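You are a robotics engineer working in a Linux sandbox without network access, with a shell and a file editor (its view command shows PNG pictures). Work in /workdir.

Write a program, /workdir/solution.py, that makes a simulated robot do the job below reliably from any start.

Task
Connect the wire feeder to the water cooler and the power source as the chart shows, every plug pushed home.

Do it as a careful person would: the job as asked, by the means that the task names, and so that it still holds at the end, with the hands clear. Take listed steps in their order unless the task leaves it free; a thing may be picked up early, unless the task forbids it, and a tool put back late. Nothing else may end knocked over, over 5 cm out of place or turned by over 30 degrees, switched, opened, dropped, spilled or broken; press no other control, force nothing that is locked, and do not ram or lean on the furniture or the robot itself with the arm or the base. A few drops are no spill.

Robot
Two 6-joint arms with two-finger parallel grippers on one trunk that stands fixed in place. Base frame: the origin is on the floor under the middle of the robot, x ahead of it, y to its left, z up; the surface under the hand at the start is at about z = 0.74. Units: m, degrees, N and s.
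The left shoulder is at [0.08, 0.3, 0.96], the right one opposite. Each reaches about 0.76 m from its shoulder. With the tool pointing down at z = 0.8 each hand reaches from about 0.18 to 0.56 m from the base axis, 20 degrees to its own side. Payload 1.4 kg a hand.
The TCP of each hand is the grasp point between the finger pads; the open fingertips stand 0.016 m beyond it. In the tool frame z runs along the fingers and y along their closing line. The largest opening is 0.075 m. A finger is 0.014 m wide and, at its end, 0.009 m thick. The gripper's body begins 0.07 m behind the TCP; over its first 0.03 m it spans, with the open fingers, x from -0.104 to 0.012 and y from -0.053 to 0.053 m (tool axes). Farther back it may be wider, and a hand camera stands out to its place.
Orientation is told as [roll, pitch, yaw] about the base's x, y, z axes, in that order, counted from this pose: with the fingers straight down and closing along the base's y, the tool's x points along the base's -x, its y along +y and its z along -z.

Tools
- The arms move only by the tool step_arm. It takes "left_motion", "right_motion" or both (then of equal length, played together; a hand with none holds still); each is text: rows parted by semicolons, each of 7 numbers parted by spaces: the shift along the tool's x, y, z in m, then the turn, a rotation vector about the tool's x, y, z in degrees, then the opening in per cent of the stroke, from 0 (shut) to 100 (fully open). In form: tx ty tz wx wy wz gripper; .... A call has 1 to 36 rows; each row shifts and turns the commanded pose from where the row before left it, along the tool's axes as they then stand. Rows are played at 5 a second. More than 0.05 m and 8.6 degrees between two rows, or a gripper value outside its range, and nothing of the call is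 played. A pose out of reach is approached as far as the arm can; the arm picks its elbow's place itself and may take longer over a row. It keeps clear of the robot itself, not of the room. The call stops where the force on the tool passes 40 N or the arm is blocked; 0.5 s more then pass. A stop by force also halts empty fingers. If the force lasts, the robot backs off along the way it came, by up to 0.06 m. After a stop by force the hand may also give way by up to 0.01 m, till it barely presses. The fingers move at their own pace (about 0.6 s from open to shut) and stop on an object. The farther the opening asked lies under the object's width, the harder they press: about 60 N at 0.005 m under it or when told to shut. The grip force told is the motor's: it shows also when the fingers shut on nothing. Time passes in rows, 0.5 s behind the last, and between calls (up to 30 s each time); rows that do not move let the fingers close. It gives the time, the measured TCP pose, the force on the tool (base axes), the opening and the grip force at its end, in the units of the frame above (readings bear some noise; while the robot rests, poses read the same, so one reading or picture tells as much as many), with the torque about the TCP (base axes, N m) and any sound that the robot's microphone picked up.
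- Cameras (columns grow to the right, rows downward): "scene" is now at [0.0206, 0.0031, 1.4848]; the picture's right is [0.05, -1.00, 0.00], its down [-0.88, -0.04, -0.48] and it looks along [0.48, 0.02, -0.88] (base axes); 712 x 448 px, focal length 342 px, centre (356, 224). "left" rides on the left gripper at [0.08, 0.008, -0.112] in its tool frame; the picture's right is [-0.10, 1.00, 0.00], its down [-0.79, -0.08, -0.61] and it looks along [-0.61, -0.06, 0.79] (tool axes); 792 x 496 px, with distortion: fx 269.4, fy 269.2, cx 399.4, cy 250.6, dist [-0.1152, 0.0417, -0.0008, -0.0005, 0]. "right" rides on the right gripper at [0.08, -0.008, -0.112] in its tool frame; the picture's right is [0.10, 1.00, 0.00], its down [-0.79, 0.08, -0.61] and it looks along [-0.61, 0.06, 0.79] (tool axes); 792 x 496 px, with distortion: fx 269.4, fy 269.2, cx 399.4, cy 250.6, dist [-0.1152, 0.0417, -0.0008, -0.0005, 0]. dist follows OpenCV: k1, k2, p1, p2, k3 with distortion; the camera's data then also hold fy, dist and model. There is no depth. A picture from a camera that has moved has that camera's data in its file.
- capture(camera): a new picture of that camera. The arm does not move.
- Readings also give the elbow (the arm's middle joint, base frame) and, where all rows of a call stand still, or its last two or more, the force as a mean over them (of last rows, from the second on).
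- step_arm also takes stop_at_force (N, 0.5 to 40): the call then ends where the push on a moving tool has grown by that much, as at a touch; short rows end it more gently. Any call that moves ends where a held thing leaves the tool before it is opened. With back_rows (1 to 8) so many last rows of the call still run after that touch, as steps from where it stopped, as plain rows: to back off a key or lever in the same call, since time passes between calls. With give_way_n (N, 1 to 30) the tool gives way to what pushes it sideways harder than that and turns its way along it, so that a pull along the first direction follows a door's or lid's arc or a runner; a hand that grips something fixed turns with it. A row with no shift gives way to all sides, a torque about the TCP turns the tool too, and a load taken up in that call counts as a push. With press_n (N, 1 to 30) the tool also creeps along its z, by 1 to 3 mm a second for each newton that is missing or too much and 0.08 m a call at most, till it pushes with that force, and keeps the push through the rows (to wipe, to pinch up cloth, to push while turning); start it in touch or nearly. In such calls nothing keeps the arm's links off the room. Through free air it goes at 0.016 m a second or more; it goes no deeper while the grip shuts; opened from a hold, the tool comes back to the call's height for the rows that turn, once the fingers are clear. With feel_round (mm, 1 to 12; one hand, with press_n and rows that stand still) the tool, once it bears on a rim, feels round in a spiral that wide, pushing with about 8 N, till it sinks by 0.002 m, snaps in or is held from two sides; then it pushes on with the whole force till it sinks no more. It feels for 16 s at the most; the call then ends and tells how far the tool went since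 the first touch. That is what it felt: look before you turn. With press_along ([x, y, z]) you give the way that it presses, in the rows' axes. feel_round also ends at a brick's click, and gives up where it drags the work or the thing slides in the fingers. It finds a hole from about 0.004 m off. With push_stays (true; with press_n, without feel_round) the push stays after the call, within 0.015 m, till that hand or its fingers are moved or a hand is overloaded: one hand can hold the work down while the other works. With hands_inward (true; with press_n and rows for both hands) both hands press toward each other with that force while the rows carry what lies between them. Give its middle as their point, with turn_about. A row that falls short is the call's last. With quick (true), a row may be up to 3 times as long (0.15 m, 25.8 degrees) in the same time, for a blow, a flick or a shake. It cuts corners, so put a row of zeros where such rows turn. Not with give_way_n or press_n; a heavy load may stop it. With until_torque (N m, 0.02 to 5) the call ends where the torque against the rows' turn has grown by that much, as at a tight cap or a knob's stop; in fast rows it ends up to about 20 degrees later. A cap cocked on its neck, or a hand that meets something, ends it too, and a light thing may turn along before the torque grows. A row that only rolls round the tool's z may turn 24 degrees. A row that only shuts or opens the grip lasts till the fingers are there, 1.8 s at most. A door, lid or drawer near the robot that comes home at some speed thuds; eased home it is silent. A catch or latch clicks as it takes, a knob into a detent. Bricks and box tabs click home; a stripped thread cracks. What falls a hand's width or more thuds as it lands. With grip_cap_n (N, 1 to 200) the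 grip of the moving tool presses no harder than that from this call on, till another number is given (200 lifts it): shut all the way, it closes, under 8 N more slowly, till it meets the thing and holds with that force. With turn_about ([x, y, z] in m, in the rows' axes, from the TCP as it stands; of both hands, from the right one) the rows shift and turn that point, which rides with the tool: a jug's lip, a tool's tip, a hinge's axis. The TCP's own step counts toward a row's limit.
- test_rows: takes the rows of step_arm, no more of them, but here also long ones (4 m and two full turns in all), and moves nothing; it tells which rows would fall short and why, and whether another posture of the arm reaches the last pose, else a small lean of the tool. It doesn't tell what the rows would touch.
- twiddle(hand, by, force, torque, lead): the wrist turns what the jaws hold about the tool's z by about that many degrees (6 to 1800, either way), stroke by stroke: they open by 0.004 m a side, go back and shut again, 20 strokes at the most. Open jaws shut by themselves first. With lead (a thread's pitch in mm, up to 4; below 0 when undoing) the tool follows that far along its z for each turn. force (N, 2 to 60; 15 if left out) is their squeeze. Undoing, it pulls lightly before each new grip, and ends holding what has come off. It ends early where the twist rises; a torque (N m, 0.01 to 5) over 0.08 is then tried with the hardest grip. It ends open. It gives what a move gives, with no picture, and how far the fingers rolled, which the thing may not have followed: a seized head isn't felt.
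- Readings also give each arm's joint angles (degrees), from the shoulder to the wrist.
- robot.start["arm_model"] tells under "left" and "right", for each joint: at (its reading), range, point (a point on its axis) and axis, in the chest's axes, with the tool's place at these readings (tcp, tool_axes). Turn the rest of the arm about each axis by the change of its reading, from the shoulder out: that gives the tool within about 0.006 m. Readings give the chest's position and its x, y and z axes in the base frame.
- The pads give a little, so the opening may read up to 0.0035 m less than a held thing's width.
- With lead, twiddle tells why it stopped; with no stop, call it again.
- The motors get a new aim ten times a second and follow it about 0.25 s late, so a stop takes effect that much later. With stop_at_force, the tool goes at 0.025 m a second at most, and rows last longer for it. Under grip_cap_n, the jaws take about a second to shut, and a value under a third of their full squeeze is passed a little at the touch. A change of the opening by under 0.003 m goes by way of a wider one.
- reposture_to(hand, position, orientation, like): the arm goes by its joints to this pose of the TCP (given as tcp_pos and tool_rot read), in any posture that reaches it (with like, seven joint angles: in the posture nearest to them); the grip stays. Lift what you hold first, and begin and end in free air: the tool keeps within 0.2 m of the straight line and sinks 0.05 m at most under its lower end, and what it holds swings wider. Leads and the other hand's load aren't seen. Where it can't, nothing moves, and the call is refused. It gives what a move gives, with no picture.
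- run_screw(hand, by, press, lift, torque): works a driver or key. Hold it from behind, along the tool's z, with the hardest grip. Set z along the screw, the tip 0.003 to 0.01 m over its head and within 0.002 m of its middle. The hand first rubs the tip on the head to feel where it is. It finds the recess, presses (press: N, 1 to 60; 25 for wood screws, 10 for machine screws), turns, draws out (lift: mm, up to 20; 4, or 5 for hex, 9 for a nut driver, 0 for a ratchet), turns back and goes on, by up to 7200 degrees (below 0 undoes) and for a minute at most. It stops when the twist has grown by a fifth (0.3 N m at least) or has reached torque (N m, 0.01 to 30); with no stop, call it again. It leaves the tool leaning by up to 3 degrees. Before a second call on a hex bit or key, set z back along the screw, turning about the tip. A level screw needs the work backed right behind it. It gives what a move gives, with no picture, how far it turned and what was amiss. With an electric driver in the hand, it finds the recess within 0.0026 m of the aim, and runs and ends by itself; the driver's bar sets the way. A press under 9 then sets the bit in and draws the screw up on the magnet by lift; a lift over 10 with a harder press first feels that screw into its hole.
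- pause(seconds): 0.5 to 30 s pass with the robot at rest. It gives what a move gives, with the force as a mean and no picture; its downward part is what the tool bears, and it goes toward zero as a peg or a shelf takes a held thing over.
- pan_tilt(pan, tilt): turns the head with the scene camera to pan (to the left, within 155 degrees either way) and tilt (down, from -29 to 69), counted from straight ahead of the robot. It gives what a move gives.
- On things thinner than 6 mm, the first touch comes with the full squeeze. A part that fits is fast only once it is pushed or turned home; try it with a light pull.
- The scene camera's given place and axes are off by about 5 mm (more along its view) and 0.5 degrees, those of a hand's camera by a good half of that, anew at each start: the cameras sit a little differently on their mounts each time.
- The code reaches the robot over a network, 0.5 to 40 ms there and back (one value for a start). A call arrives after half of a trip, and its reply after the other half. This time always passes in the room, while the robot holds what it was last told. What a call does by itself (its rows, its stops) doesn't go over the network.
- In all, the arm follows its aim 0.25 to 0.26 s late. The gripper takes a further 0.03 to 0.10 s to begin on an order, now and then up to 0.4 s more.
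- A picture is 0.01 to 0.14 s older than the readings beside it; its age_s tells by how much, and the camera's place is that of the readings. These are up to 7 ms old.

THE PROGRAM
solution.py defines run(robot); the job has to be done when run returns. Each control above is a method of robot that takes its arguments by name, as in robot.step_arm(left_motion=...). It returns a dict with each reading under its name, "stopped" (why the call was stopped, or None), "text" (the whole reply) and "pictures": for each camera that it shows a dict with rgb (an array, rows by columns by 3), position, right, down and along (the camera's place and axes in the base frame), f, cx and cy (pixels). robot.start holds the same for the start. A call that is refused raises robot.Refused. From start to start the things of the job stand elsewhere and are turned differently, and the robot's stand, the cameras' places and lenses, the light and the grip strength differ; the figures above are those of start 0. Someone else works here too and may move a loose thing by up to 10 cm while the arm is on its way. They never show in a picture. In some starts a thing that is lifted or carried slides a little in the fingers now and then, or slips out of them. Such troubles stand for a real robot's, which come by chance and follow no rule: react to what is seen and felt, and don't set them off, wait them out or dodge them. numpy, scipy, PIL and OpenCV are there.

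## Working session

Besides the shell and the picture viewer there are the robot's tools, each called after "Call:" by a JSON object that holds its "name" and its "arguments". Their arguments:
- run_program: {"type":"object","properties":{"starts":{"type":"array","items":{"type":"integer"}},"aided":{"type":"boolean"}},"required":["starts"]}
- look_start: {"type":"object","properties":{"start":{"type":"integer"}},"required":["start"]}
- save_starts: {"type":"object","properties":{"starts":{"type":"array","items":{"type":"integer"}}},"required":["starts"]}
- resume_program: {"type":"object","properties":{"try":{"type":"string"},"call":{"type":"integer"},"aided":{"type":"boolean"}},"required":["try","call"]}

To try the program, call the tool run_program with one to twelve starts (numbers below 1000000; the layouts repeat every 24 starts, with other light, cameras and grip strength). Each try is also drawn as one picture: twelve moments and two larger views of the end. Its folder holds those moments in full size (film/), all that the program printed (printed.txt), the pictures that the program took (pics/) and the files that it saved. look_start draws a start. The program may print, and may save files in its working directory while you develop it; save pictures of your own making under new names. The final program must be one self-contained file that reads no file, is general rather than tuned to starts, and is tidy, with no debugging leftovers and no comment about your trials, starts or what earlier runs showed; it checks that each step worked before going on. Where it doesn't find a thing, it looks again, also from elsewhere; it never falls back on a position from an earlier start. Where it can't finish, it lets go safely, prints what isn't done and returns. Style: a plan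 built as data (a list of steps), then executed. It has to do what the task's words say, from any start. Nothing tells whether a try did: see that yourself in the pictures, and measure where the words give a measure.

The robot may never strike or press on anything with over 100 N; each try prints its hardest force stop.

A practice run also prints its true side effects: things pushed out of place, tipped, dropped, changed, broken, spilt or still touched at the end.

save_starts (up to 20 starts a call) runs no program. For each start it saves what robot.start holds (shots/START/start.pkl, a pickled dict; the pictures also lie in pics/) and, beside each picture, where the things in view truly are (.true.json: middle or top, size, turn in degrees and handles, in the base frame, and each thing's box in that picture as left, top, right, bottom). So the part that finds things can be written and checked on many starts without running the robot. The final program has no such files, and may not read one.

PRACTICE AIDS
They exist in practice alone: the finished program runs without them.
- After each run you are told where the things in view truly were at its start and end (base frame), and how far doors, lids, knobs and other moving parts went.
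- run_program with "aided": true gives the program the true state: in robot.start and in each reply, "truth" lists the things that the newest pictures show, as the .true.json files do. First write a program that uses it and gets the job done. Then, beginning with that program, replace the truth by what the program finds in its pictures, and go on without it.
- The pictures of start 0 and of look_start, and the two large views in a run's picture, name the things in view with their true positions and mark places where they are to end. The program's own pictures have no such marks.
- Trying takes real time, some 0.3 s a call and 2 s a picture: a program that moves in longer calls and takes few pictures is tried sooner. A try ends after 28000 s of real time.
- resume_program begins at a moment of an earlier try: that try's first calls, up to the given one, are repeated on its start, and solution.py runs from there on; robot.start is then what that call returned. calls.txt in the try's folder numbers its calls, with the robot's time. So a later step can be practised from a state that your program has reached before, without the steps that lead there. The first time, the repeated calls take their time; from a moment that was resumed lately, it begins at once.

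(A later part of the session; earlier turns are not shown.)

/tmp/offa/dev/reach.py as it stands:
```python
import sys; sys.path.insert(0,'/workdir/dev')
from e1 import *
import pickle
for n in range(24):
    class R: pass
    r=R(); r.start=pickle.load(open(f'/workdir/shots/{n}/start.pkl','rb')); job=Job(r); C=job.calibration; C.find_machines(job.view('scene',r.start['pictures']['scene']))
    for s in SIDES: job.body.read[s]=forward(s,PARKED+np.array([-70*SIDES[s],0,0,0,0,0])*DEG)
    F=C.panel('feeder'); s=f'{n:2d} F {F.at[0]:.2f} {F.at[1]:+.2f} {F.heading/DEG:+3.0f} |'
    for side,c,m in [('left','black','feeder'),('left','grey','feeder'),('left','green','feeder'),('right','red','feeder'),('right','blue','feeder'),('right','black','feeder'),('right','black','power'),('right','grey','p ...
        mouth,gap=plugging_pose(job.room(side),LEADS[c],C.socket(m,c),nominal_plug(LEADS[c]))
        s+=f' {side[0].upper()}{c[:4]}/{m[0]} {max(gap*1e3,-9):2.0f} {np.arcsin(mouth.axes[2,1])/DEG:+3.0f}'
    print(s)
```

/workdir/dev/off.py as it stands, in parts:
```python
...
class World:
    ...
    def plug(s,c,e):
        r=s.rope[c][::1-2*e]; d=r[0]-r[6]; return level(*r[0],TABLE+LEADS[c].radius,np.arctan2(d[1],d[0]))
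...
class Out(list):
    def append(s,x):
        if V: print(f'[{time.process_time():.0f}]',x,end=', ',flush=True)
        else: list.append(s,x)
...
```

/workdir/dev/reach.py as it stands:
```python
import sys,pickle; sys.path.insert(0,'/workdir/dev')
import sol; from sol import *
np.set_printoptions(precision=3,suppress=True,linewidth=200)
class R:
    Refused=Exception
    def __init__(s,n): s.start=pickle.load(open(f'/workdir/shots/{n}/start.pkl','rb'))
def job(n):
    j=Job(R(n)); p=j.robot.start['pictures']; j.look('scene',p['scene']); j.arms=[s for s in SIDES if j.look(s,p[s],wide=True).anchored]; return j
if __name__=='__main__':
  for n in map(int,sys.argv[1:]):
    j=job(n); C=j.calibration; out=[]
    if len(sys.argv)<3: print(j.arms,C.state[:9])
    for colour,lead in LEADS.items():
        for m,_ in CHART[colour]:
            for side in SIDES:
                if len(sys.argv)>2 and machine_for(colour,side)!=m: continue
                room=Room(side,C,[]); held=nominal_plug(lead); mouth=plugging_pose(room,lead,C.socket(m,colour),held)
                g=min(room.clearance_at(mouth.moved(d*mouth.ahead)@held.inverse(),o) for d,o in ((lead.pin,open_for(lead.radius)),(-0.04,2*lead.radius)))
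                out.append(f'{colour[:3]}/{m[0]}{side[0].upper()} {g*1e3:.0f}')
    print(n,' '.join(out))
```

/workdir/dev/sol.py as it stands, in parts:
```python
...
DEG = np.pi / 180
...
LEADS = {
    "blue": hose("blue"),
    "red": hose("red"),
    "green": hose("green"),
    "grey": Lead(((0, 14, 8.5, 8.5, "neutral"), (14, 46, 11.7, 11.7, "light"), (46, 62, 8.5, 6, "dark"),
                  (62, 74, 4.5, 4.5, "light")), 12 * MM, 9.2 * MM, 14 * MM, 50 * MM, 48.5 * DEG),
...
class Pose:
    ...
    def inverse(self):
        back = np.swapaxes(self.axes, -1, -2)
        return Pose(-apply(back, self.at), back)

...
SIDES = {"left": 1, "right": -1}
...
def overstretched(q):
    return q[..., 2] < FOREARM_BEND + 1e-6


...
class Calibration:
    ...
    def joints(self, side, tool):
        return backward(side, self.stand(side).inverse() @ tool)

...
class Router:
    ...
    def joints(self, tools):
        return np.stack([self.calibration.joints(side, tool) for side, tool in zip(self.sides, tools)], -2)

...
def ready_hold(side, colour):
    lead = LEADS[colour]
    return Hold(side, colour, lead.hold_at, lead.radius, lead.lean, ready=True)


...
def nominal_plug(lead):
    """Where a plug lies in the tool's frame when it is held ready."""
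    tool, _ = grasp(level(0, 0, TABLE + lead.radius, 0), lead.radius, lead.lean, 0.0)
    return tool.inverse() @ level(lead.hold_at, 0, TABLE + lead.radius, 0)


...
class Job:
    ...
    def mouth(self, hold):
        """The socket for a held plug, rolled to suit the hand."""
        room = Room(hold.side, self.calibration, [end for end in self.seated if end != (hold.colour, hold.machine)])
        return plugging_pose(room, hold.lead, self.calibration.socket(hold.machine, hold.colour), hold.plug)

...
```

```bash
cd /workdir; cat src/p6_holds.py
```

```text
# ------------------------------------------------------------------------------ choosing holds

ENOUGH_ROOM = 0.002
PLENTY_OF_ROOM = 0.014
TRUNK_MARGIN = 0.01  # the robot itself keeps its hands at least so far from its trunk
HIGH_MIDDLE = np.array([0.29, 0.0, 1.155])  # where a lead is held between both hands, over everything
DOWNWARD = Pose(np.zeros(3), spin(1, np.pi / 2))


def grasp(spine, radius, lean, roll):
    """The tool that holds a lying lead there, with a fingertip on the bench, and the tool lifted from there."""
    axes = tool_axes(spine.heading, lean, roll)
    upward = (spin(2, spine.heading) @ spin(0, roll))[..., 2]
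    height = 0.003 * np.abs(axes[..., 2, 0]) + (radius + 0.003) * np.abs(axes[..., 2, 1]) - 0.017 * axes[..., 2, 2]
    tool = Pose(spine.at + ((TABLE + height - spine.at[..., 2]) / upward[..., 2])[..., None] * upward, axes)
    return tool, tool.moved(0.065 * upward - 0.012 * spine.ahead)


def open_for(radius):
    return 2 * radius + 0.013


@dataclass
class Hold:
    """A way to hold one end of a lead, so far behind the plug's tip: ready for a socket, or just so as to move it.

    The spine is the pose on the lead between the fingers, with x toward the tip. The hand faces the same way unless it is
    flipped. The cable is what there is of it between the hold and the lead's other plug. The plug is in the tool's frame.
    """
    side: str
    colour: str
    behind: float
    radius: float
    lean: float
    flip: float = 0.0
    roll: float = 0.0
    cable: float = CABLE_LENGTH
    sighting: Sighting = None
    spine: Pose = None
    merit: float = 0.0
    ready: bool = False
    plug: Pose = None
    width: float = 0.0
    pushes: int = 0

    @property
    def lead(self):
        return LEADS[self.colour]

    @property
    def machine(self):
        return machine_for(self.colour, self.side)

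    def tools_at(self, spine, roll=None):
        return grasp(spine @ level(0, 0, 0, self.flip), self.radius, self.lean, self.roll if roll is None else roll)

    @property
    def in_hand(self):
        """The spine in the tool's frame."""
        spine = level(0, 0, TABLE + self.radius, 0)
        return self.tools_at(spine, 0.0)[0].inverse() @ spine

    def outlet(self, spine):
        """Where the cable sets out toward the lead's other end."""
        return spine @ level(min(self.behind - self.lead.length, 0), 0, 0, np.pi)

    @property
    def hanging_length(self):
        return self.cable + self.lead.length

    @property
    def load(self):
        tip = self.in_hand.points([(min(self.behind, 0.12), 0, 0)])
        return np.vstack([self.outlet(self.in_hand).points([(STIFF_END, 0, 0)]), tip])


def ready_hold(side, colour):
    lead = LEADS[colour]
    return Hold(side, colour, lead.hold_at, lead.radius, lead.lean, ready=True)


def machine_for(colour, side):
    """Each hand serves that one of a lead's two machines which stands more to its side."""
    machines = [name for name in MACHINES if name in dict(CHART[colour])]
    return machines[side == "right"]


def tether_length(cable):
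    return cable - 2 * STIFF_END - 0.02


def station(calibration, side):
    """Where a plug's tip is best laid by the arm on that side: out at the end of the row of machines, pointing away."""
    if side == "left":
        return calibration.front @ level(-0.19, bench_end(calibration) - 0.03, 0, np.pi / 2)
    return calibration.front @ level(-0.18, -0.5, 0, -np.pi / 2)


def bench_end(calibration):
    return (calibration.front.inverse() @ calibration.panel("cooler")).at[1] + WALL


def off_the_bench(calibration, points):
    """How far points lie outside the free strip between the machines and the bench's edge."""
    return Box(calibration.front, (-0.22, -0.62, -1), (-0.07, bench_end(calibration) - 0.02, 1)).distance(points).clip(0)


def nominal_plug(lead):
    """Where a plug lies in the tool's frame when it is held ready."""
    tool, _ = grasp(level(0, 0, TABLE + lead.radius, 0), lead.radius, lead.lean, 0.0)
    return tool.inverse() @ level(lead.hold_at, 0, TABLE + lead.radius, 0)


def room_to_grasp(room, tools, radius):
    opening = open_for(np.max(radius))
    return np.minimum(np.minimum(*(room.clearance_at(tool, opening) for tool in tools)), PLENTY_OF_ROOM)


def crowding(room, bench, lead, spine, radius, tool):
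    """How much other leads are in the way of a hand that comes down on this one, counted as a loss of room."""
    beside = grid((-0.006, 0.002, 0.01), (-0.012, -0.006, 0.006, 0.012))
    beside = beside + np.asarray(radius)[..., None, None] * np.sign(beside) * [0, 1]
    camera = tool @ level(*GRIPPER_BALLS[-1, :3], 0)
    under_camera = bench.clutter(lead, Pose(camera.at, spine.axes), grid((-0.012, 0, 0.012), (-0.016, -0.008, 0, 0.008, 0.016)))
    return (0.018 * bench.clutter(lead, spine, beside) + 0.008 * under_camera * (camera.at[..., 2] < TABLE + 0.045)
            + 0.5 * (0.005 - room.gap_to_loops(tool, hand_balls(0.03))).clip(0, 0.05))


def plug_crowding(bench, lead, plug):
    """The same for other leads that a plug rests on or against."""
    return 0.012 * bench.clutter(lead, plug, grid(-lead.length * np.linspace(0, 1.2, 7), np.linspace(-1, 1, 5) * (lead.radius + 0.003)))


def plugging_pose(room, lead, socket, held):
    """The socket, rolled about its axis so that the hand has most room. If the hand would meet the panel, it is also tipped."""
    rolls, tips = grid(np.arange(-50, 51, 5), (0, 2, 4)).T * DEG
    mouths = socket @ Pose(np.zeros(3), spin(0, rolls) @ spin(1, -tips))
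    gap = np.min([room.clearance_at(mouths.moved(depth * socket.ahead) @ held.inverse(), opening)
                  for depth, opening in ((lead.pin, open_for(lead.radius)), (-0.04, 2 * lead.radius))], 0)
    gap[overstretched(room.calibration.joints(room.side, mouths.moved(0.04 * socket.ahead) @ held.inverse()))] = -1
    return mouths[np.argmax(np.minimum(gap, 0.008) + 2 * np.minimum(gap - 0.003, 0) - 0.005 * np.abs(rolls) - 0.12 * tips)]


def moving_holds(room, colour, sighting):
    """The holds for hoisting a lead or for laying its end elsewhere. They are poor if its other plug lies under the trunk."""
    lead = LEADS[colour]
    on_body = sighting.behind < lead.body[1] - 0.004
    usable = np.flatnonzero(sighting.shown & (on_body | (sighting.behind > lead.length + 0.015)))
    usable = np.r_[usable[:10], usable[10:24:2]]
    index, flip, lean, roll = grid(usable, (0, np.pi), np.arange(-20, 41, 20) * DEG, np.arange(-30, 31, 15) * DEG).T
    index = index.astype(int)
    spine, behind = sighting.spine[index], sighting.behind[index]
    radius = np.where(on_body, lead.radius, lead.cable_radius)[index]
    tools = grasp(spine @ level(0, 0, 0, flip), radius, lean, roll)
    gap = room_to_grasp(room, tools, radius)
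    under_loop = np.minimum.accumulate(room.across_to_loops(sighting.spine, [0, 0.03]))[index] < 0.012
    under_trunk = np.clip(TRUNK[0].high[0] + 0.015 - sighting.far_plug(lead).at[0], 0, 0.05)
    merit = (gap - 0.03 * roll ** 2 - 0.005 * np.abs(roll) - 0.002 * np.abs(lean) - 0.05 * behind - 0.1 * (behind - 0.14).clip(0)
             - 0.015 * under_loop - under_trunk - crowding(room, sighting.bench, lead, spine, radius, tools[0]))
    pinches = on_body[index] | (np.abs(roll) < 20 * DEG)
    balls = hand_balls(open_for(lead.radius))
    allowed = (TRUNK[0].distance(tools[0].points(balls[:, :3])) - balls[:, 3]).min(1) > TRUNK_MARGIN
    cable = CABLE_LENGTH - (behind - lead.length).clip(0)
    return [Hold(room.side, colour, behind[i], radius[i], lean[i], flip[i], roll[i], cable[i], sighting, spine[i], merit[i])
            for i in np.flatnonzero(pinches & allowed & (gap > ENOUGH_ROOM))]


def raking_poses(spine):
    """The tool poses by which the fingertips come down behind a cable beside the trunk and draw it out: above, behind, before."""
    behind = Pose(spine.at * [1, 1, 0] + [-0.016, 0, TABLE + 0.018], tool_axes(0, -30 * DEG))
    return behind.moved([0.04, 0, 0.06]), behind, behind.moved([0.09, 0, 0])


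def places_to_rake(room, lead, sighting):
    """Each place where an arm can rake a cable out from beside the trunk, as (merit, side, spine). The outermost is the best."""
    spine = sighting.spine
    gap = np.min([room.clearance_at(tools, STROKE) for tools in raking_poses(spine)], 0).clip(max=PLENTY_OF_ROOM)
    beside_trunk = (TRUNK[0].distance(spine.at + 0.08 * UP) < 0.05) & (np.abs(spine.ahead[:, 1]) > 0.8)
    usable = sighting.shown & (sighting.behind > lead.length + 0.02) & beside_trunk & (gap > ENOUGH_ROOM)
    return [(gap[i] + 0.1 * abs(spine.at[i, 1]), room.side, spine[i]) for i in np.flatnonzero(usable)]


def askew(lead, plug):
    """Whether a held plug lies too far from its place in the fingers to be pushed."""
    error = nominal_plug(lead).inverse() @ plug
    return abs(error.ahead[2]) > np.sin(8.5 * DEG) or abs(error.points([(-lead.hold_at, 0, 0)])[0, 2]) > 0.009


def room_to_hover(room, hold, tools):
    """What there is of room for a hand that holds an end over the bench, as a merit."""
    tips = tools.points(hold.load)[:, 1]
    gap = np.min([room.clearance_at(tools, 2 * hold.radius)] + [box.distance(tips) - 0.01 for box in room.firm], 0)
    balls = np.vstack([hand_balls(2 * hold.radius), np.column_stack([hold.load, [0.01, 0.01]])])
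    soft_gap = room.gap_to_loops(tools, balls)
    return np.where(gap > 0.008, np.minimum(gap, 0.02), -1) + np.minimum(soft_gap, 0.01) + 2 * np.minimum(soft_gap, 0)


def room_to_lay(room, bench, hold, spines, roll):
    """What there is of room on the bench for the hand and the end that it lays down, as a merit."""
    tools = hold.tools_at(spines, roll)
    gap = room_to_grasp(room, tools, hold.radius)
    tips = spines @ level(min(hold.behind, 0.2), 0, 0, 0)
    return (np.where(gap > ENOUGH_ROOM, gap / 2, -1) - crowding(room, bench, hold.lead, spines, hold.radius, tools[0]) / 2
            - (0.02 - np.min([box.distance(tips.at) for box in room.firm], 0)).clip(0) - plug_crowding(bench, hold.lead, tips))


def place_to_lay(room, bench, hold, wanted):
    """The spine and the roll for laying a held end down where there is room, as near as may be to a wanted spine."""
    calibration = room.calibration
    dx, dy, swing = grid(np.arange(-0.3, 0.081, 0.02), np.arange(-0.16, 0.161, 0.02), np.arange(-60, 61, 10) * DEG).T
    spines = level(*wanted.at[:2], TABLE + hold.radius, wanted.heading) @ level(dx, dy, 0, swing)
    plugs = spines @ level(min(hold.behind, 0.2), 0, 0, 0)
    roll, ease = room.least_turn((0, -20, 20), lambda roll: hold.tools_at(spines, roll)[0])
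    merit = (-0.06 * np.abs(dx) - 0.04 * np.abs(dy) - 0.012 * np.abs(swing) + ease
             - 0.4 * (off_the_bench(calibration, plugs.at) + off_the_bench(calibration, spines.at))
             - 0.6 * (0.035 - room.across_to_loops(plugs, np.arange(-0.12, 0.01, 0.03))).clip(0))
    keep = np.argsort(0.012 * RANDOM.uniform(size=len(merit)) - merit)[:600]
    spines, plugs, roll = spines[keep], plugs[keep], roll[keep]
    merit = (merit[keep] + room_to_lay(room, bench, hold, spines, roll)
             - 0.02 * bench.clutter(hold.lead, plugs, grid(np.arange(-0.16, 0.01, 0.02), np.arange(-0.03, 0.031, 0.006))))
    best = np.argmax(merit)
    if merit[best] < -0.5:
        raise Setback("there is no place to lay it down")
    return spines[best], roll[best]


def holding_pose(room, hold, outlets, merit, coming_from=None):
    """The tool pose, with room and at ease, that puts a held end's outlet at the best of these poses.

    A ready hold's camera is beside the cable, which is to droop away from it. Coming from given joint angles, the wrist is
    not to turn by more than its straight way allows.
    """
    tools = outlets @ hold.outlet(hold.in_hand).inverse()
    q = room.calibration.joints(room.side, tools)
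    cramped = 0.03 * (-15 * DEG - q[:, 1]).clip(0) + 0.08 * (np.abs(q[:, 4] - np.pi / 2) - 50 * DEG).clip(0)
    merit = merit + np.minimum(room.leeway(q), 0.055) - ~room.reaches(tools) - cramped
    if hold.ready:
        merit += 0.06 * outlets.axes[:, 2, 2].clip(max=0)
    if coming_from is not None:
        merit -= 0.05 * (np.abs(q - coming_from)[:, 3:] - 80 * DEG).clip(0).sum(1)
    keep = np.argsort(-merit)[:600]
    merit = merit[keep] + RANDOM.uniform(0, 0.002, len(keep)) + room_to_hover(room, hold, tools[keep])
    if merit.max() < -0.5:
        raise Setback(f"there is no room for the {room.side} hand with its end")
    return tools[keep[np.argmax(merit)]]


def following_pose(room, hold, far):
    """Where a hand can hold its end at ease while the cable runs to it from a far outlet."""
    back, left, height, heading = grid(np.arange(0.1, 0.29, 0.02), np.arange(-0.66, 0.61, 0.02), (0.07, 0.1, 0.13, 0.16),
                                       np.arange(-120, 121, 10) * DEG).T
    spines = room.calibration.front @ level(-back, left, TABLE + height - SOCKET_ROW, heading)
    own = hold.outlet(spines)
    chord = own.at - far.at
    leaving, arriving = (wrapped(heading - np.arctan2(chord[:, 1], chord[:, 0])) for heading in (far.heading, spines.heading))
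    at_ease = 0.95 * hold.cable * (1 - (2 * leaving ** 2 - leaving * arriving + 2 * arriving ** 2) / 30)
    stretch = np.linalg.norm(chord + STIFF_END * (own.ahead - far.ahead), axis=1) - tether_length(hold.cable)
    crossed = SIDES[room.side] * chord[:, 1] < 0
    merit = (-0.3 * np.abs(np.linalg.norm(chord, axis=1) - at_ease) - (stretch > -0.005) - crossed - 0.1 * height
             - 0.012 * (leaving ** 2 + leaving * arriving + arriving ** 2) - 0.2 * off_the_bench(room.calibration, spines.at))
    keep = np.argsort(-merit)[:12000]
    return holding_pose(room, hold, own[keep], merit[keep])


def attitudes(dips):
    """Poses at the origin whose x points every way at these dips (degrees), with every roll about it."""
    heading, dip, roll = grid(np.arange(0, 360, 15), dips, np.arange(0, 360, 15)).T * DEG
    return Pose(np.zeros(3), spin(2, heading) @ spin(1, dip) @ spin(0, roll))


def taking_poses(lead, plugs):
    """The tool poses by which a hand comes up to a hanging plug from the side of its z: afar, to either side, near, and holding it."""
    return [plugs @ Pose(MM * np.array([-up, aside, out]), spin(1, swing * DEG)) @ nominal_plug(lead).inverse()
            for up, aside, out, swing in ((40, 0, 85, 20), (25, 45, 65, 12), (25, -45, 65, 12), (10, 0, 40, 6), (0, 0, 0, 0))]


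def clear_of_cable(lead, plug, cable):
    """The pose from which to hold a hanging plug: its own, tipped so that the hand's camera does not push a bent cable."""
    grip = plug @ level(-lead.hold_at, 0, 0, 0)
    passing = (grip.inverse() @ cable).points([(-0.12, 0, 0)])[0]
    return grip @ Pose(np.zeros(3), spin(1, np.clip(passing[2] / -passing[0], 0, 3 * DEG))) @ level(lead.hold_at, 0, 0, 0)


def room_to_take(room, lead, plugs):
    """What there is of room for a hand that comes up to hanging plugs. It counts for less where a dark one shows against the trunk.

    There is none where the wrist is rolled inward, since it would wind up the cable when it rolls back.
    """
    poses = taking_poses(lead, plugs)
    gap = np.min([room.clearance_at(tools, 0.05) for tools in poses], 0).clip(max=0.04)
    if lead.look == "dark":
        eyes = poses[0].points(GRIPPER_BALLS[-1:, :3])
        rays = plugs.points(grid((-0.08, -0.04, 0), (-0.025, 0.025), [0])) - eyes
        gap = np.minimum(gap, 0.04 - 0.03 * np.isfinite(TRUNK[0].hit_by(eyes, rays)).mean(1) ** 0.5)
    return np.where(SIDES[room.side] * room.calibration.joints(room.side, poses[-1])[:, 5] > 0, gap, -1)


def eased(room, lead, plug):
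    """A hanging plug that a hand is about to take, rolled a little about its axis if the arm would be cramped."""
    rolls = np.arange(-20, 21, 2) * DEG
    plugs = plug @ Pose(np.zeros(3), spin(0, rolls))
    return plugs[np.argmax(room.clearance_at(taking_poses(lead, plugs)[-1], 0.05).clip(max=0.015) - 0.01 * np.abs(rolls))]


def facing(room, lead, plug):
    """A hanging plug, rolled about its axis so that its z points to the side from which a hand can best take it."""
    rolls = np.arange(-180, 180, 4) * DEG
    plugs = plug @ Pose(np.zeros(3), spin(0, rolls))
    gap = room_to_take(room, lead, plugs)
    if gap.max() < ENOUGH_ROOM:
        raise Setback("the hanging plug is out of reach")
    return plugs[np.argmax(np.where(gap < ENOUGH_ROOM, -1, gap - 0.004 * np.abs(rolls)))]


def hanging_spot(room, lead, misses):
    """Where a plug is best hung up for this arm to take it: over the middle of the bench, and facing the hand.

    After each miss it is another place.
    """
    way, front = SIDES[room.side], room.calibration.front
    back, aside, heading = grid(np.arange(0.11, 0.22, 0.02), np.arange(-0.1, 0.3, 0.03), np.arange(40, 150, 5) * DEG).T
    plugs = front @ level(-back, way * aside, TABLE + 0.14 - SOCKET_ROW, 0)
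    plugs = level(*plugs.at.T, way * heading) @ DOWNWARD
    merit = (room_to_take(room, lead, plugs) + distances(plugs.at, room.loops).min(1).clip(max=0.05)
             - 0.1 * np.abs(back - 0.16) - 0.1 * np.abs(plugs.at[:, 1]) + RANDOM.uniform(0, 0.003 + 0.01 * misses, len(back)))
    return plugs[np.argmax(merit)]


def hoisting_pose(room, hold, spot, coming_from=None):
    """Where a hand holds its end so that the other plug hangs at a spot, with the cable bending away from the hand that is to
    take it there. If this hand keeps its hold, the two holds are to twist the cable little."""
    outlets = attitudes((0, 20, 40, 50, 60, 75))
    outlets = outlets.moved(spot.at - dangling(outlets, hold.hanging_length).at[-1])
    sideways = outlets.ahead * [1, 1, 0]
    merit = 0.015 * (sideways @ spot.axes[:, 2]).clip(max=0) - 0.01 * np.linalg.norm(sideways, axis=1)
    if hold.ready:
        hand_side = outlets.heading - np.arctan2(outlets.axes[:, 2, 1], outlets.axes[:, 2, 2])
        merit += 0.01 * SIDES[hold.side] * wrapped(hand_side - np.pi) + 0.12 * outlets.axes[:, 2, 2].clip(max=0.6)
    return holding_pose(room, hold, outlets, merit, coming_from)


def shedding_pose(room, hold, outlet, spot, way):
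    """Where a hand holds a hanging lead rolled so far to one side that the cable falls off its camera."""
    outlets = attitudes((0, 20, 40))
    outlets = outlets.moved(spot.at - dangling(outlets, hold.hanging_length).at[-1])
    return holding_pose(room, hold, outlets, 0.2 * way * outlets.axes[:, 2, 1] + 0.02 * outlets.ahead @ outlet.ahead)


def shifted_pose(room, hold, outlet, shift):
    """Where a hand holds its end so that the hanging lead is shifted by so much, or by as much as can be."""
    steps = grid(np.linspace(0, 1, 6), np.linspace(0, 1, 6), np.arange(-20, 21, 10) * DEG)
    shifts = steps[:, [0, 0, 1]] * shift
    outlets = Pose(outlet.at + shifts, spin(2, steps[:, 2]) @ outlet.axes)
    return holding_pose(room, hold, outlets, -0.5 * np.linalg.norm((shift - shifts) * [1, 1, 0.5], axis=1) - 0.05 * np.abs(steps[:, 2]))


def by_machines(calibration, hold):
    """Whether a lead lay so near a machine's foot, when it was picked up, that it could hook under the machine."""
    return min(box.distance(hold.sighting.course).min() for box in calibration.boxes(())) < 0.012


def out_from_trunk(room, hold, tool):
    """A tool that has just closed on an end by the trunk, drawn straight out from there as far as there is room."""
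    tools = tool.moved(0.015 * UP + grid(np.linspace(0, NEAR_TRUNK + 0.02 - hold.sighting.plug.at[0], 10), [0], [0]))
    return tools[np.cumprod(room.clearance_at(tools[1:], 2 * hold.radius) > 0).sum()]


def drawing_pose(room, hold, coming_from):
    """Where a hand drags its end low over the bench into the open. From the trunk it also goes onward, so that the rest follows."""
    front = room.calibration.front
    start = front.inverse() @ hold.spine
    way = np.copysign(1, start.ahead[1])
    back, onward, swing, roll = grid(np.arange(0.06, 0.21, 0.02), np.arange(-0.09, 0.34, 0.03), np.arange(-50, 51, 10) * DEG,
                                     np.arange(-40, 41, 20) * DEG).T
    spines = front @ level(-back, start.at[1] + way * onward, TABLE + 0.06 - SOCKET_ROW, way * np.pi / 2 + swing)
    spines = spines @ Pose(np.zeros(3), spin(0, roll))
    best_back, best_onward = (0.1, 0.33) if hold.sighting.by_trunk else (0.16, 0)
    merit = (-0.15 * np.abs(onward - best_onward) - 0.4 * np.abs(back - best_back) - 0.015 * (np.abs(swing) + np.abs(roll))
             - off_the_bench(room.calibration, spines.points([(min(hold.behind, 0.2), 0, 0)])[:, 0]))
    return holding_pose(room, hold, hold.outlet(spines), merit, coming_from)


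def lifting_pose(room, hold, outlet, foot, leeway, coming_from):
    """Where a hand holds a lead that it has just lifted off the bench. Its foot hangs at a place, or is shifted by some of a leeway."""
    outlets = attitudes((0, 20, 40, 60, 75))
    share = RANDOM.uniform(size=len(outlets.at))
    outlets = outlets.moved(foot + share[:, None] * leeway - dangling(outlets, hold.hanging_length).at[-1])
    return holding_pose(room, hold, outlets, 0.01 * outlets.ahead @ outlet.ahead - 0.1 * share * np.linalg.norm(leeway), coming_from)


def rising_pose(room, hold, outlet, coming_from):
    """Where a hand first hoists a lead that it has drawn out: right there, so that the far plug comes after it and away from the trunk."""
    front = room.calibration.front
    held = front.inverse() @ outlet
    way = np.copysign(1, held.ahead[1])
    foot = front.points([(-0.11, held.at[1] + 0.1 * way, TABLE + 0.06 - SOCKET_ROW)])[0]
    return lifting_pose(room, hold, outlet, foot, 0.25 * way * front.axes[:, 1], coming_from)


def leaving_pose(room, hold, outlet, spot, coming_from):
    """Where a hand first hoists a lead, if loops lie over it on its way to the spot: short of them. Else None."""
    front = room.calibration.front
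    held, wanted = (front.inverse() @ outlet).at[1], (front.inverse() @ spot).at[1]
    way = np.sign(held - wanted)
    loops = way * front.inverse().points(room.loops[1:])[:, 1]
    between = loops[(loops > way * wanted) & (loops < way * held)]
    if len(between) == 0:
        return None
    toward_hand = way * front.axes[:, 1]
    foot = spot.at - 0.05 * UP + (between.max() - way * wanted + 0.07) * toward_hand
    return lifting_pose(room, hold, outlet, foot, 0.15 * toward_hand, coming_from)


def lowering_poses(room, hold, outlet, goal):
    """Poses by which a hand sets a hanging lead's foot down before the machines and then leans the lead toward a goal."""
    front = room.calibration.front
    foot = front.points([(-0.12, front.inverse().points([outlet.at])[0, 1], TABLE - SOCKET_ROW)])[0]
    for angle in np.array([0, 20, 45]) * DEG:
        slope = np.sin(angle) * unit((goal.at - foot) * [1, 1, 0]) + np.cos(angle) * UP
        outlets = attitudes((0, 20, 40, 60))
        outlets = outlets.moved(foot + (hold.hanging_length - 0.24) * slope - dangling(outlets, 0.2).at[-1])
        yield holding_pose(room, hold, outlets, 0.03 * outlets.axes[:, 2, 2] - 0.05 * outlets.ahead @ slope)


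def spread_pose(room, hold, cable):
    """Where a hand holds its end when the lead sags between both hands."""
    inward = np.array([0, -SIDES[hold.side], 0])
    outlets = attitudes((0, 20, 40)).moved(HIGH_MIDDLE - 0.38 * cable * inward)
    return holding_pose(room, hold, outlets, 0.04 * outlets.ahead @ unit(inward - 0.4 * UP))


def releasing_pose(room, hold, far, cable, coming_from):
    """Where a hand can let go of its end so that it hangs still from a far outlet."""
    end = dangling(far, cable - 0.015)[-1]
    outlets = attitudes((-30, -45, -60, -75, -89))
    outlets = outlets.moved(end.at + 0.06 * (-end.ahead - outlets.ahead))
    return holding_pose(room, hold, outlets, -0.05 * outlets.ahead @ end.ahead, coming_from)
```

```bash
cd /workdir; cat src/p5_motion.py
```

```text
# ------------------------------------------------------------------------------ moving the arms

PARKED = np.array([0, -15, 78, 62, 90, 0]) * DEG
JOINT_LEVER = np.array([0.4, 0.45, 0.35, 0.25, 0.2, 0.12])
ROW_SHIFT, ROW_TURN = 0.048, 8.4 * DEG
FINGER_COUNT = 2 * len(FINGER_BALLS)


class Setback(Exception):
    """Something did not work out; the step can be tried again."""


class Snag(Setback):
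    """A move was stopped."""


def other(side):
    return "left" if side == "right" else "right"


def rows_needed(start, end):
    cosine = (np.sum(start.axes * end.axes, (-2, -1)) - 1) / 2
    return np.maximum(np.linalg.norm(end.at - start.at, axis=-1) / ROW_SHIFT,
                      np.arccos(np.clip(cosine, -1, 1)) / ROW_TURN)


class Body:
    """The robot's readings and commands. Its poses are as the arms read them, not calibrated."""

    def __init__(self, robot):
        self.robot = robot
        self.note(robot.start)
        self.aim = dict(self.read)
        self.grip = {side: STROKE for side in SIDES}

    def note(self, reply):
        self.read, self.opening, self.force = {}, {}, {}
        for side in SIDES:
            turned = Rotation.from_euler("xyz", reply[side + "_tool_rot"], degrees=True).as_matrix()
            self.read[side] = Pose(np.array(reply[side + "_tcp_pos"], float), turned @ np.diag([-1.0, 1, -1]))
            self.opening[side] = float(reply[side + "_opening"])
            self.force[side] = np.array(reply[side + "_contact_force"], float)
        self.heard = " ".join(line for line in reply["text"].splitlines() if line.startswith("heard"))

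    def play(self, paths, pace=1.0, rest=0, **options):
        """Takes the commanded poses, in step, along straight lines through the paths, then rests for some rows."""
        rows = {side: [] for side in paths}
        for poses in zip(*paths.values()):
            count = int(max(rows_needed(self.aim[side], pose) for side, pose in zip(paths, poses)) / pace) + 1
            for side, pose in zip(paths, poses):
                line = self.aim[side].toward(pose, np.linspace(0, 1, count + 1))
                steps = line[:-1].inverse() @ line[1:]
                rows[side] += list(np.column_stack([steps.at, turn_vector(steps.axes) / DEG]))
                self.aim[side] = pose
        texts = {side: [" ".join(f"{value:.5f}" for value in (*row, min(100 * self.grip[side] / STROKE, 100)))
                        for row in rows[side] + [np.zeros(6)] * rest] for side in paths}
        for first in range(0, max(map(len, texts.values())), 36):
            try:
                reply = self.robot.step_arm(**{side + "_motion": ";".join(texts[side][first:first + 36]) for side in paths}, **options)
                self.note(reply)
                trouble = reply["stopped"]
            except self.robot.Refused as refusal:
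                trouble = f"refused: {refusal}"
            if trouble:
                self.aim.update({side: self.read[side] for side in paths})
                raise Snag(f"a move was {trouble}")

    def move(self, paths, **options):
        """Like play, but counted from where the tools have got to, which takes out their lag."""
        self.aim.update({side: self.read[side] for side in paths})
        self.play(paths, **options)

    def wait(self, seconds):
        self.note(self.robot.pause(seconds=seconds))

    def set_grip(self, side, opening):
        self.grip[side] = opening
        self.play({side: []}, rest=2)


def gap_between(balls, far_balls):
    """How much farther apart two arms are than they have to be."""
    (centres, radii), (far_centres, far_radii) = balls, far_balls
    apart = np.linalg.norm(centres[..., ::2, None, :] - far_centres[..., None, ::2, :], axis=-1)
    return (apart - radii[::2, None] - far_radii[::2]).min((-2, -1)) - 0.03


def socket_outlet(calibration, colour, machine):
    """Where the cable leaves a plug that sits in this socket."""
    lead = LEADS[colour]
    return calibration.socket(machine, colour) @ level(lead.pin - lead.length, 0, 0, np.pi)


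def hanging_loop(first, last):
    """Points along the drooping cable between two outlets."""
    t = np.linspace(0, 1, 24)[:, None]
    arm = 0.75 * (CABLE_LENGTH - 0.7 * np.linalg.norm(first.at - last.at))
    bulge = 3 * t * (1 - t) * arm * ((1 - t) * first.ahead + t * last.ahead)
    return first.at + t * t * (3 - 2 * t) * (last.at - first.at) + bulge - 0.05 * (4 * t * (1 - t)) ** 1.5 * UP


def dangling(outlets, length):
    """Poses, with x onward, along a cable that hangs free from an outlet. The first index counts along it."""
    lengths = np.linspace(0, length, 31).reshape((-1,) + (1,) * outlets.heading.ndim)
    slant = np.arccos(np.clip(-outlets.ahead[..., 2], -1, 1)) * np.exp(-lengths / BEND_LENGTH)
    steps = np.stack([np.sin(slant), 0 * slant, -np.cos(slant)], -1) * length / 30
    return Pose(outlets.at, spin(2, outlets.heading)) @ Pose(np.cumsum(steps, 0) - (steps + steps[0]) / 2, spin(1, np.pi / 2 - slant))


class Room:
    """What one arm has to keep clear of: firm things, the other arm's balls, and the leads that hang from their sockets."""

    def __init__(self, side, calibration, seated, far_balls=None, far_lead=-UP):
        self.side, self.calibration, self.far_balls = side, calibration, far_balls
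        self.firm = [*calibration.boxes(seated), *TRUNK, *SHOULDERS,
                     Box(calibration.panel("cooler"), (-0.5, WALL + 0.02, -1), (1, 1, 1))]
        outlets = [[socket_outlet(calibration, *end) for end in seated if end[0] == colour] for colour in LEADS]
        self.loops = np.vstack([far_lead] + [hanging_loop(ends[0], ends[-1]) for ends in outlets if ends])

    def leeway(self, q):
        """How far the joints are from their limits, counted as a gap."""
        read = self.calibration.read_joints(self.side, q)
        return 0.15 * np.minimum(read - JOINT_RANGE[:, 0], JOINT_RANGE[:, 1] - read).min(-1) - overstretched(q)

    def reaches(self, tools):
        return self.leeway(self.calibration.joints(self.side, tools)) > 0.002

    def least_turn(self, angles, tools_at):
        """For many tool poses that depend on an angle: the smallest that lets the arm reach at ease, and its merit."""
        angles = np.array(angles) * DEG
        leeway = np.array([self.leeway(self.calibration.joints(self.side, tools_at(angle))) for angle in angles])
        merit = np.where(leeway > 0.002, np.minimum(leeway - 0.014, 0), -1) - 0.012 * np.abs(angles)[:, None]
        return angles[merit.argmax(0)], merit.max(0)

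    def clearance(self, q, opening):
        """The least gap between the arm and anything firm."""
        centres, radii = self.calibration.balls(self.side, q, opening)
        gap = np.min([box.distance(centres) for box in self.firm], 0)
        gap[..., -len(WRIST_BALLS) - 9:] -= 0.006
        gap[..., -2:] += 0.05
        over_bench = centres[..., 2] - TABLE + 0.03 * (np.arange(len(radii)) < FINGER_COUNT)
        least = np.minimum((np.minimum(gap, over_bench) - radii).min(-1), self.leeway(q))
        return least if self.far_balls is None else np.minimum(least, gap_between((centres, radii), self.far_balls))

    def clearance_at(self, tools, opening):
        return self.clearance(self.calibration.joints(self.side, tools), opening)

    def across_to_loops(self, spines, alongs):
        """The least distance, seen from above, between the hanging leads and some points along each spine."""
        return distances(spines.points(grid(alongs, [0], [0]))[..., :2], self.loops[:, :2]).min((-2, -1))

    def gap_to_loops(self, tools, balls):
        """The least gap between the hanging leads and some balls (x, y, z, radius) that ride on the tool."""
        return (distances(tools.points(balls[:, :3]), self.loops).min(-1) - balls[:, 3]).min(-1) - 0.012


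@dataclass
class Mover:
    """An arm about to move. Its load is some points, in the tool's frame, on a lead that it carries: the first on the cable."""
    room: Room
    opening: float
    load: np.ndarray


class Router:
    """Finds clear ways for one arm or for both. Joint angles have one row for each mover.

    Where two movers carry a lead, or one does and its other end is tied to a place, the ends stay within the tether's length.
    A lead that hangs free must not leave the hand upward, or it would fall over the arm.
    """

    def __init__(self, movers, ties, tether):
        self.movers, self.ties, self.tether = movers, ties, tether
        self.calibration = movers[0].room.calibration
        self.sides = [mover.room.side for mover in movers]

    def tools(self, q):
        return [self.calibration.tool(side, q[..., i, :]) for i, side in enumerate(self.sides)]

    def joints(self, tools):
        return np.stack([self.calibration.joints(side, tool) for side, tool in zip(self.sides, tools)], -2)

    def gaps(self, q):
        """Columns of gaps that must stay open, followed by each mover's gap to the lying and hanging leads."""
        firm, soft, ties = [], [], list(self.ties)
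        for i, (mover, tool) in enumerate(zip(self.movers, self.tools(q))):
            firm.append(mover.room.clearance(q[:, i], mover.opening))
            balls = np.vstack([hand_balls(mover.opening), np.column_stack([mover.load, np.full(len(mover.load), 0.02)])])
            low = (tool.points(balls[:, :3])[..., 2] - balls[:, 3]).min(1) - TABLE - 0.025
            soft.append(np.minimum(mover.room.gap_to_loops(tool, balls), low) + 0.01)
            if len(mover.load):
                carried = tool.points(mover.load)
                firm.append(np.min([carried[..., 2] - TABLE] + [box.distance(carried) - 0.008 for box in mover.room.firm], 0)[:, 1:].min(1))
                ties.append(carried[:, 0])
        if len(self.movers) == 2:
            firm.append(gap_between(*(self.calibration.balls(side, q[:, i], 0.03) for i, side in enumerate(self.sides))))
        if len(ties) == 2:
            firm.append(self.tether - np.linalg.norm(ties[0] - ties[1], axis=-1))
        elif ties:
            firm.append(0.05 * (0.75 - unit(carried[:, 0] - carried[:, 1])[:, 2]))
        return np.stack(firm + soft, -1)

    def climb_out(self, q):
        """The joint angles straight above these, for each mover as far up as is clear and is needed."""
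        count, heights = len(self.movers), []
        for i in range(count):
            lifts = 0.01 * np.arange(15)[:, None] * (np.arange(count) == i)
            gap = self.gaps(self.joints([tool.moved(lift[:, None] * UP) for tool, lift in zip(self.tools(q), lifts.T)]))
            fine = (gap >= np.minimum(gap[0] - 0.003, 0.012))[:, :-count].all(1) & np.r_[True, gap[:-1, i - count] < 0.02]
            heights.append(0.01 * max(np.argmin(np.r_[fine, False]) - 1, 0))
        return self.joints([tool.moved(height * UP) for tool, height in zip(self.tools(q), heights)])

    def straight(self, start, goal, shares):
        """Joint angles along the way on which the tools go straight."""
        return self.joints([a.toward(b, shares) for a, b in zip(self.tools(start), self.tools(goal))])

    def rows_between(self, start, goal):
        rows = max(rows_needed(a, b) for a, b in zip(self.tools(start), self.tools(goal)))
        return self.straight(start, goal, np.linspace(0, 1, int(np.ceil(rows / 0.9 - 0.001)) + 1))[1:]

    def route(self, start, goal):
        """Joint angles, a row apart, along a clear way that rises out of the leads and sinks among them upright."""
        rise, descent = self.climb_out(start), self.climb_out(goal)
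        for margin, mind_leads in ((0.02, True), (0.012, True), (0.012, False), (0.005, False)):
            detour = self.detour(rise, descent, margin, mind_leads)
            if detour is not None:
                corners = [start, rise, *detour, descent, goal]
                return np.vstack([self.rows_between(a, b) for a, b in zip(corners[:-1], corners[1:])])
        raise Setback("there is no clear way")

    def vias(self, start, goal):
        """Random joint angles round the way that is straight in the joints, and round the one that is straight in the room."""
        shares = RANDOM.uniform(size=200)
        vias = RANDOM.permutation(np.vstack([start + shares[:, None, None] * (goal - start), self.straight(start, goal, shares)]))
        vias[::2, -1] = RANDOM.permutation(vias[::2, -1])
        vias += RANDOM.uniform(0, 0.7, (400, 1, 1)) ** 3 * (PARKED - vias) * [0, 1, 1, 1, 0, 0]
        return vias + RANDOM.uniform(0, 0.25, (400, 1, 1)) ** 2 * RANDOM.normal(size=vias.shape) / JOINT_LEVER

    def detour(self, start, goal, margin, mind_leads):
        """Corners between two sets of joint angles that keep the gaps open by a margin, except near the ends; or None."""
        def distance(a, b):
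            return np.linalg.norm((a - b) * JOINT_LEVER, axis=-1).max(-1)

        ends = np.array([start, goal])
        at_ends = self.gaps(ends)

        def clear(q):
            wanted = np.minimum((at_ends + 0.1 * distance(q[:, None], ends)[..., None]).min(1) - 0.003, margin)
            wanted[:, -len(self.movers):] -= 0.007 if mind_leads else 1
            return (self.gaps(q) >= wanted).all(1)

        def passable(a, b):
            line = self.straight(a, b, np.linspace(0, 1, int(distance(a, b) / 0.015) + 3))
            return (np.abs(np.diff(line, axis=0)) < 20 * DEG).all() and clear(line).all()

        for lift in (0, 0.03, 0.06, 0.09):
            over_start, over_goal = self.joints([tool.moved(lift * UP) for tool in self.tools(ends)])
            if passable(over_start, over_goal) and passable(start, over_start) and passable(over_goal, goal):
                return [over_start, over_goal]
        vias = self.vias(start, goal)
        nodes = np.vstack([ends, vias[clear(vias)][:40]])
        cost = distance(nodes[:, None], nodes) ** 1.2 + 0.02
        checked = set()
        for _ in range(80):
            onward = dijkstra(cost, indices=1, return_predecessors=True)[1]
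            if onward[0] < 0:
                break
            chain = [0]
            while chain[-1] != 1:
                chain.append(onward[chain[-1]])
            for a, b in set(zip(chain[:-1], chain[1:])) - checked:
                if not passable(nodes[a], nodes[b]):
                    cost[a, b] = cost[b, a] = np.inf
                    break
                checked.add((a, b))
            else:
                return nodes[chain[1:-1]]
        return None
```

```bash
cd /workdir; time python3 dev/reach.py 12; ls shots | tr '\n' ' '; sed -n 1,60p src/p1_model.py
```

```text
['right'] [0.275 0.53  0.798 0.446 0.348 0.786 0.653 0.16  0.651]
12 blu/fL 9 blu/fR -1021 blu/cL -21 blu/cR -1021 red/fL 18 red/fR -1021 red/cL -10 red/cR -1021 gre/fL 9 gre/fR -1021 gre/pL 9 gre/pR -1021 gre/fL 17 gre/fR -1021 gre/pL 8 gre/pR -1021 bla/fL 10 bla/fR -1021 bla/pL 10 bla/pR -1021
0 1 10 11 12 13 14 15 16 17 18 19 2 20 21 22 23 3 4 5 6 7 8 9 """Connect the wire feeder to the water cooler and the power source as the chart shows.

The job is a list of steps (see make_plan). Each lead is picked up and hoisted so that it hangs free; each
hand takes one plug while it hangs, and the plugs are felt into their sockets and pushed till they click.

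The arms' readings are some degrees off, so every picture of the machines' front panels also refines a
calibration, and all planning is done in the calibrated frame. Lengths are in metres and angles in radians.
"""
from contextlib import suppress
from dataclasses import dataclass, field, replace

import cv2
import numpy as np
from scipy.ndimage import maximum_filter1d, median_filter
from scipy.sparse.csgraph import dijkstra
from scipy.spatial.transform import Rotation

MM = 1e-3
DEG = np.pi / 180
UP = np.array([0.0, 0.0, 1.0])

# ------------------------------------------------------------------------------ the things

TABLE = 0.74
SOCKET_ROW = TABLE + 0.055
WALL = 0.32  # from the middle of the cooler to the bench's left end

# The chart: each lead joins two sockets, which are ringed in its colour.
CHART = {
    "blue": (("feeder", "IN"), ("cooler", "OUT")),
    "red": (("feeder", "OUT"), ("cooler", "IN")),
    "green": (("feeder", "GAS"), ("power", "GAS")),
    "grey": (("feeder", "CTRL"), ("power", "CTRL")),
    "black": (("feeder", "PLUS"), ("power", "PLUS")),
}


@dataclass
class Design:
    """A machine. Places on its front panel are in mm: to the right of its middle, and above its
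    lower row of sockets."""
    width: float
    depth: float
    top: float
    paint: str
    sockets: dict
    screws: tuple
    band: tuple
    prints: tuple = ()
    knobs: tuple = ()


MACHINES = {
    "cooler": Design(0.17, 0.24, 0.94, "blue", {"blue": (-40, 0), "red": (40, 0)},
                     screws=(72, -33, 99.5), band=(-78, 78, 111, 137),
                     prints=tuple((-56, 56, v - 2.3, v + 2.3) for v in (56, 65, 74.2, 83.3, 92.3))),
    "feeder": Design(0.29, 0.27, 0.94, "",
                     {"blue": (-110, 0), "red": (-55, 60), "green": (0, 0), "grey": (55, 60),
                      "black": (110, 0)},
                     screws=(131, -33, 99), band=(-136.5, 136.5, 110, 136.5)),
real	0m8.229s
user	0m7.511s
sys	0m0.461s
```

```bash
cd /workdir; grep -n "def overstretched" -A8 src/*.py; cat > dev/reach2.py <<'E'
import sys; sys.path.insert(0,'/workdir/dev')
from reach import *
from multiprocessing import Pool
def one(n):
    j=job(n); C=j.calibration; out=[]; ds=[]
    for colour,lead in LEADS.items():
        for side in SIDES:
            h=replace(ready_hold(side,colour),plug=nominal_plug(lead))
            m=j.mouth(h); q=C.joints(side,m@h.plug.inverse())
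            ds.append(np.linalg.norm(m.at-[0.08,0.3*SIDES[side],0.96]))
            out.append(f'{colour[:3]}{side[0].upper()} {int(overstretched(q))} el{q[2]/DEG:.0f}')
    return f'{n} max d {max(ds):.3f} '+' '.join(out)
with Pool(4) as p:
    for l in p.imap(one,range(24)): print(l,flush=True)
E
time python3 dev/reach2.py
```

```text
src/p1_model.py:304:def overstretched(q):
src/p1_model.py-305-    return q[..., 2] < FOREARM_BEND + 1e-6
src/p1_model.py-306-
src/p1_model.py-307-
src/p1_model.py-308-def hand_balls(opening):
src/p1_model.py-309-    finger = FINGER_BALLS + [0, opening / 2, 0, 0]
src/p1_model.py-310-    return np.vstack([finger, finger * [1, -1, 1, 1], GRIPPER_BALLS])
src/p1_model.py-311-
src/p1_model.py-312-
0 max d 0.642 bluL 0 el156 bluR 0 el55 redL 0 el156 redR 0 el67 greL 0 el114 greR 0 el129 greL 0 el98 greR 0 el135 blaL 0 el86 blaR 0 el162
1 max d 0.625 bluL 0 el142 bluR 0 el73 redL 0 el139 redR 0 el86 greL 0 el99 greR 0 el137 greL 0 el81 greR 0 el136 blaL 0 el64 blaR 0 el131
2 max d 0.679 bluL 0 el141 bluR 0 el109 redL 0 el129 redR 0 el117 greL 0 el79 greR 0 el143 greL 0 el50 greR 0 el140 blaL 0 el54 blaR 0 el126
3 max d 0.598 bluL 0 el145 bluR 0 el87 redL 0 el141 redR 0 el99 greL 0 el107 greR 0 el134 greL 0 el89 greR 0 el128 blaL 0 el73 blaR 0 el150
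4 max d 0.688 bluL 0 el131 bluR 0 el91 redL 0 el124 redR 0 el101 greL 0 el75 greR 0 el132 greL 0 el56 greR 0 el132 blaL 0 el51 blaR 0 el133
5 max d 0.648 bluL 0 el144 bluR 0 el95 redL 0 el136 redR 0 el105 greL 0 el90 greR 0 el137 greL 0 el68 greR 0 el136 blaL 0 el55 blaR 0 el146
6 max d 0.678 bluL 0 el144 bluR 0 el51 redL 0 el146 redR 0 el56 greL 0 el111 greR 0 el130 greL 0 el97 greR 0 el135 blaL 0 el95 blaR 0 el156
7 max d 0.667 bluL 0 el125 bluR 0 el54 redL 0 el127 redR 0 el59 greL 0 el105 greR 0 el129 greL 0 el91 greR 0 el130 blaL 0 el80 blaR 0 el130
8 max d 0.644 bluL 0 el133 bluR 0 el57 redL 0 el130 redR 0 el75 greL 0 el107 greR 0 el117 greL 0 el92 greR 0 el120 blaL 0 el79 blaR 0 el130
9 max d 0.616 bluL 0 el145 bluR 0 el86 redL 0 el142 redR 0 el97 greL 0 el103 greR 0 el133 greL 0 el84 greR 0 el136 blaL 0 el68 blaR 0 el149
10 max d 0.673 bluL 0 el126 bluR 0 el87 redL 0 el120 redR 0 el97 greL 0 el79 greR 0 el125 greL 0 el53 greR 0 el124 blaL 0 el56 blaR 0 el116
11 max d 0.685 bluL 0 el135 bluR 0 el88 redL 0 el128 redR 0 el97 greL 0 el79 greR 0 el133 greL 0 el52 greR 0 el132 blaL 0 el56 blaR 0 el127
12 max d 0.798 bluL 0 el151 bluR 1 el14 redL 0 el160 redR 1 el14 greL 0 el140 greR 1 el14 greL 0 el123 greR 1 el14 blaL 0 el112 blaR 1 el14
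13 max d 0.661 bluL 0 el136 bluR 0 el55 redL 0 el134 redR 0 el59 greL 0 el106 greR 0 el133 greL 0 el92 greR 0 el135 blaL 0 el82 blaR 0 el145
14 max d 0.595 bluL 0 el153 bluR 0 el74 redL 0 el152 redR 0 el89 greL 0 el119 greR 0 el149 greL 0 el103 greR 0 el149 blaL 0 el90 blaR 0 el149
15 max d 0.678 bluL 0 el127 bluR 0 el86 redL 0 el121 redR 0 el96 greL 0 el81 greR 0 el136 greL 0 el56 greR 0 el132 blaL 0 el51 blaR 0 el116
16 max d 0.680 bluL 0 el130 bluR 0 el90 redL 0 el123 redR 0 el99 greL 0 el80 greR 0 el129 greL 0 el54 greR 0 el127 blaL 0 el48 blaR 0 el120
17 max d 0.609 bluL 0 el146 bluR 0 el81 redL 0 el139 redR 0 el94 greL 0 el106 greR 0 el131 greL 0 el89 greR 0 el130 blaL 0 el76 blaR 0 el144
18 max d 0.649 bluL 0 el144 bluR 0 el97 redL 0 el137 redR 0 el106 greL 0 el92 greR 0 el146 greL 0 el70 greR 0 el143 blaL 0 el47 blaR 0 el134
19 max d 0.682 bluL 0 el147 bluR 0 el54 redL 0 el150 redR 0 el50 greL 0 el122 greR 0 el126 greL 0 el109 greR 0 el130 blaL 0 el99 blaR 0 el142
20 max d 0.648 bluL 0 el144 bluR 0 el99 redL 0 el135 redR 0 el109 greL 0 el92 greR 0 el143 greL 0 el71 greR 0 el142 blaL 0 el48 blaR 0 el144
21 max d 0.672 bluL 0 el135 bluR 0 el91 redL 0 el128 redR 0 el97 greL 0 el86 greR 0 el132 greL 0 el64 greR 0 el128 blaL 0 el52 blaR 0 el116
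22 max d 0.627 bluL 0 el158 bluR 0 el64 redL 0 el158 redR 0 el75 greL 0 el122 greR 0 el148 greL 0 el108 greR 0 el150 blaL 0 el98 blaR 0 el159
23 max d 0.708 bluL 0 el126 bluR 0 el89 redL 0 el117 redR 0 el94 greL 0 el67 greR 0 el117 greL 0 el54 greR 0 el104 blaL 0 el57 blaR 0 el131
real	1m8.558s
user	2m6.529s
sys	0m5.083s
```

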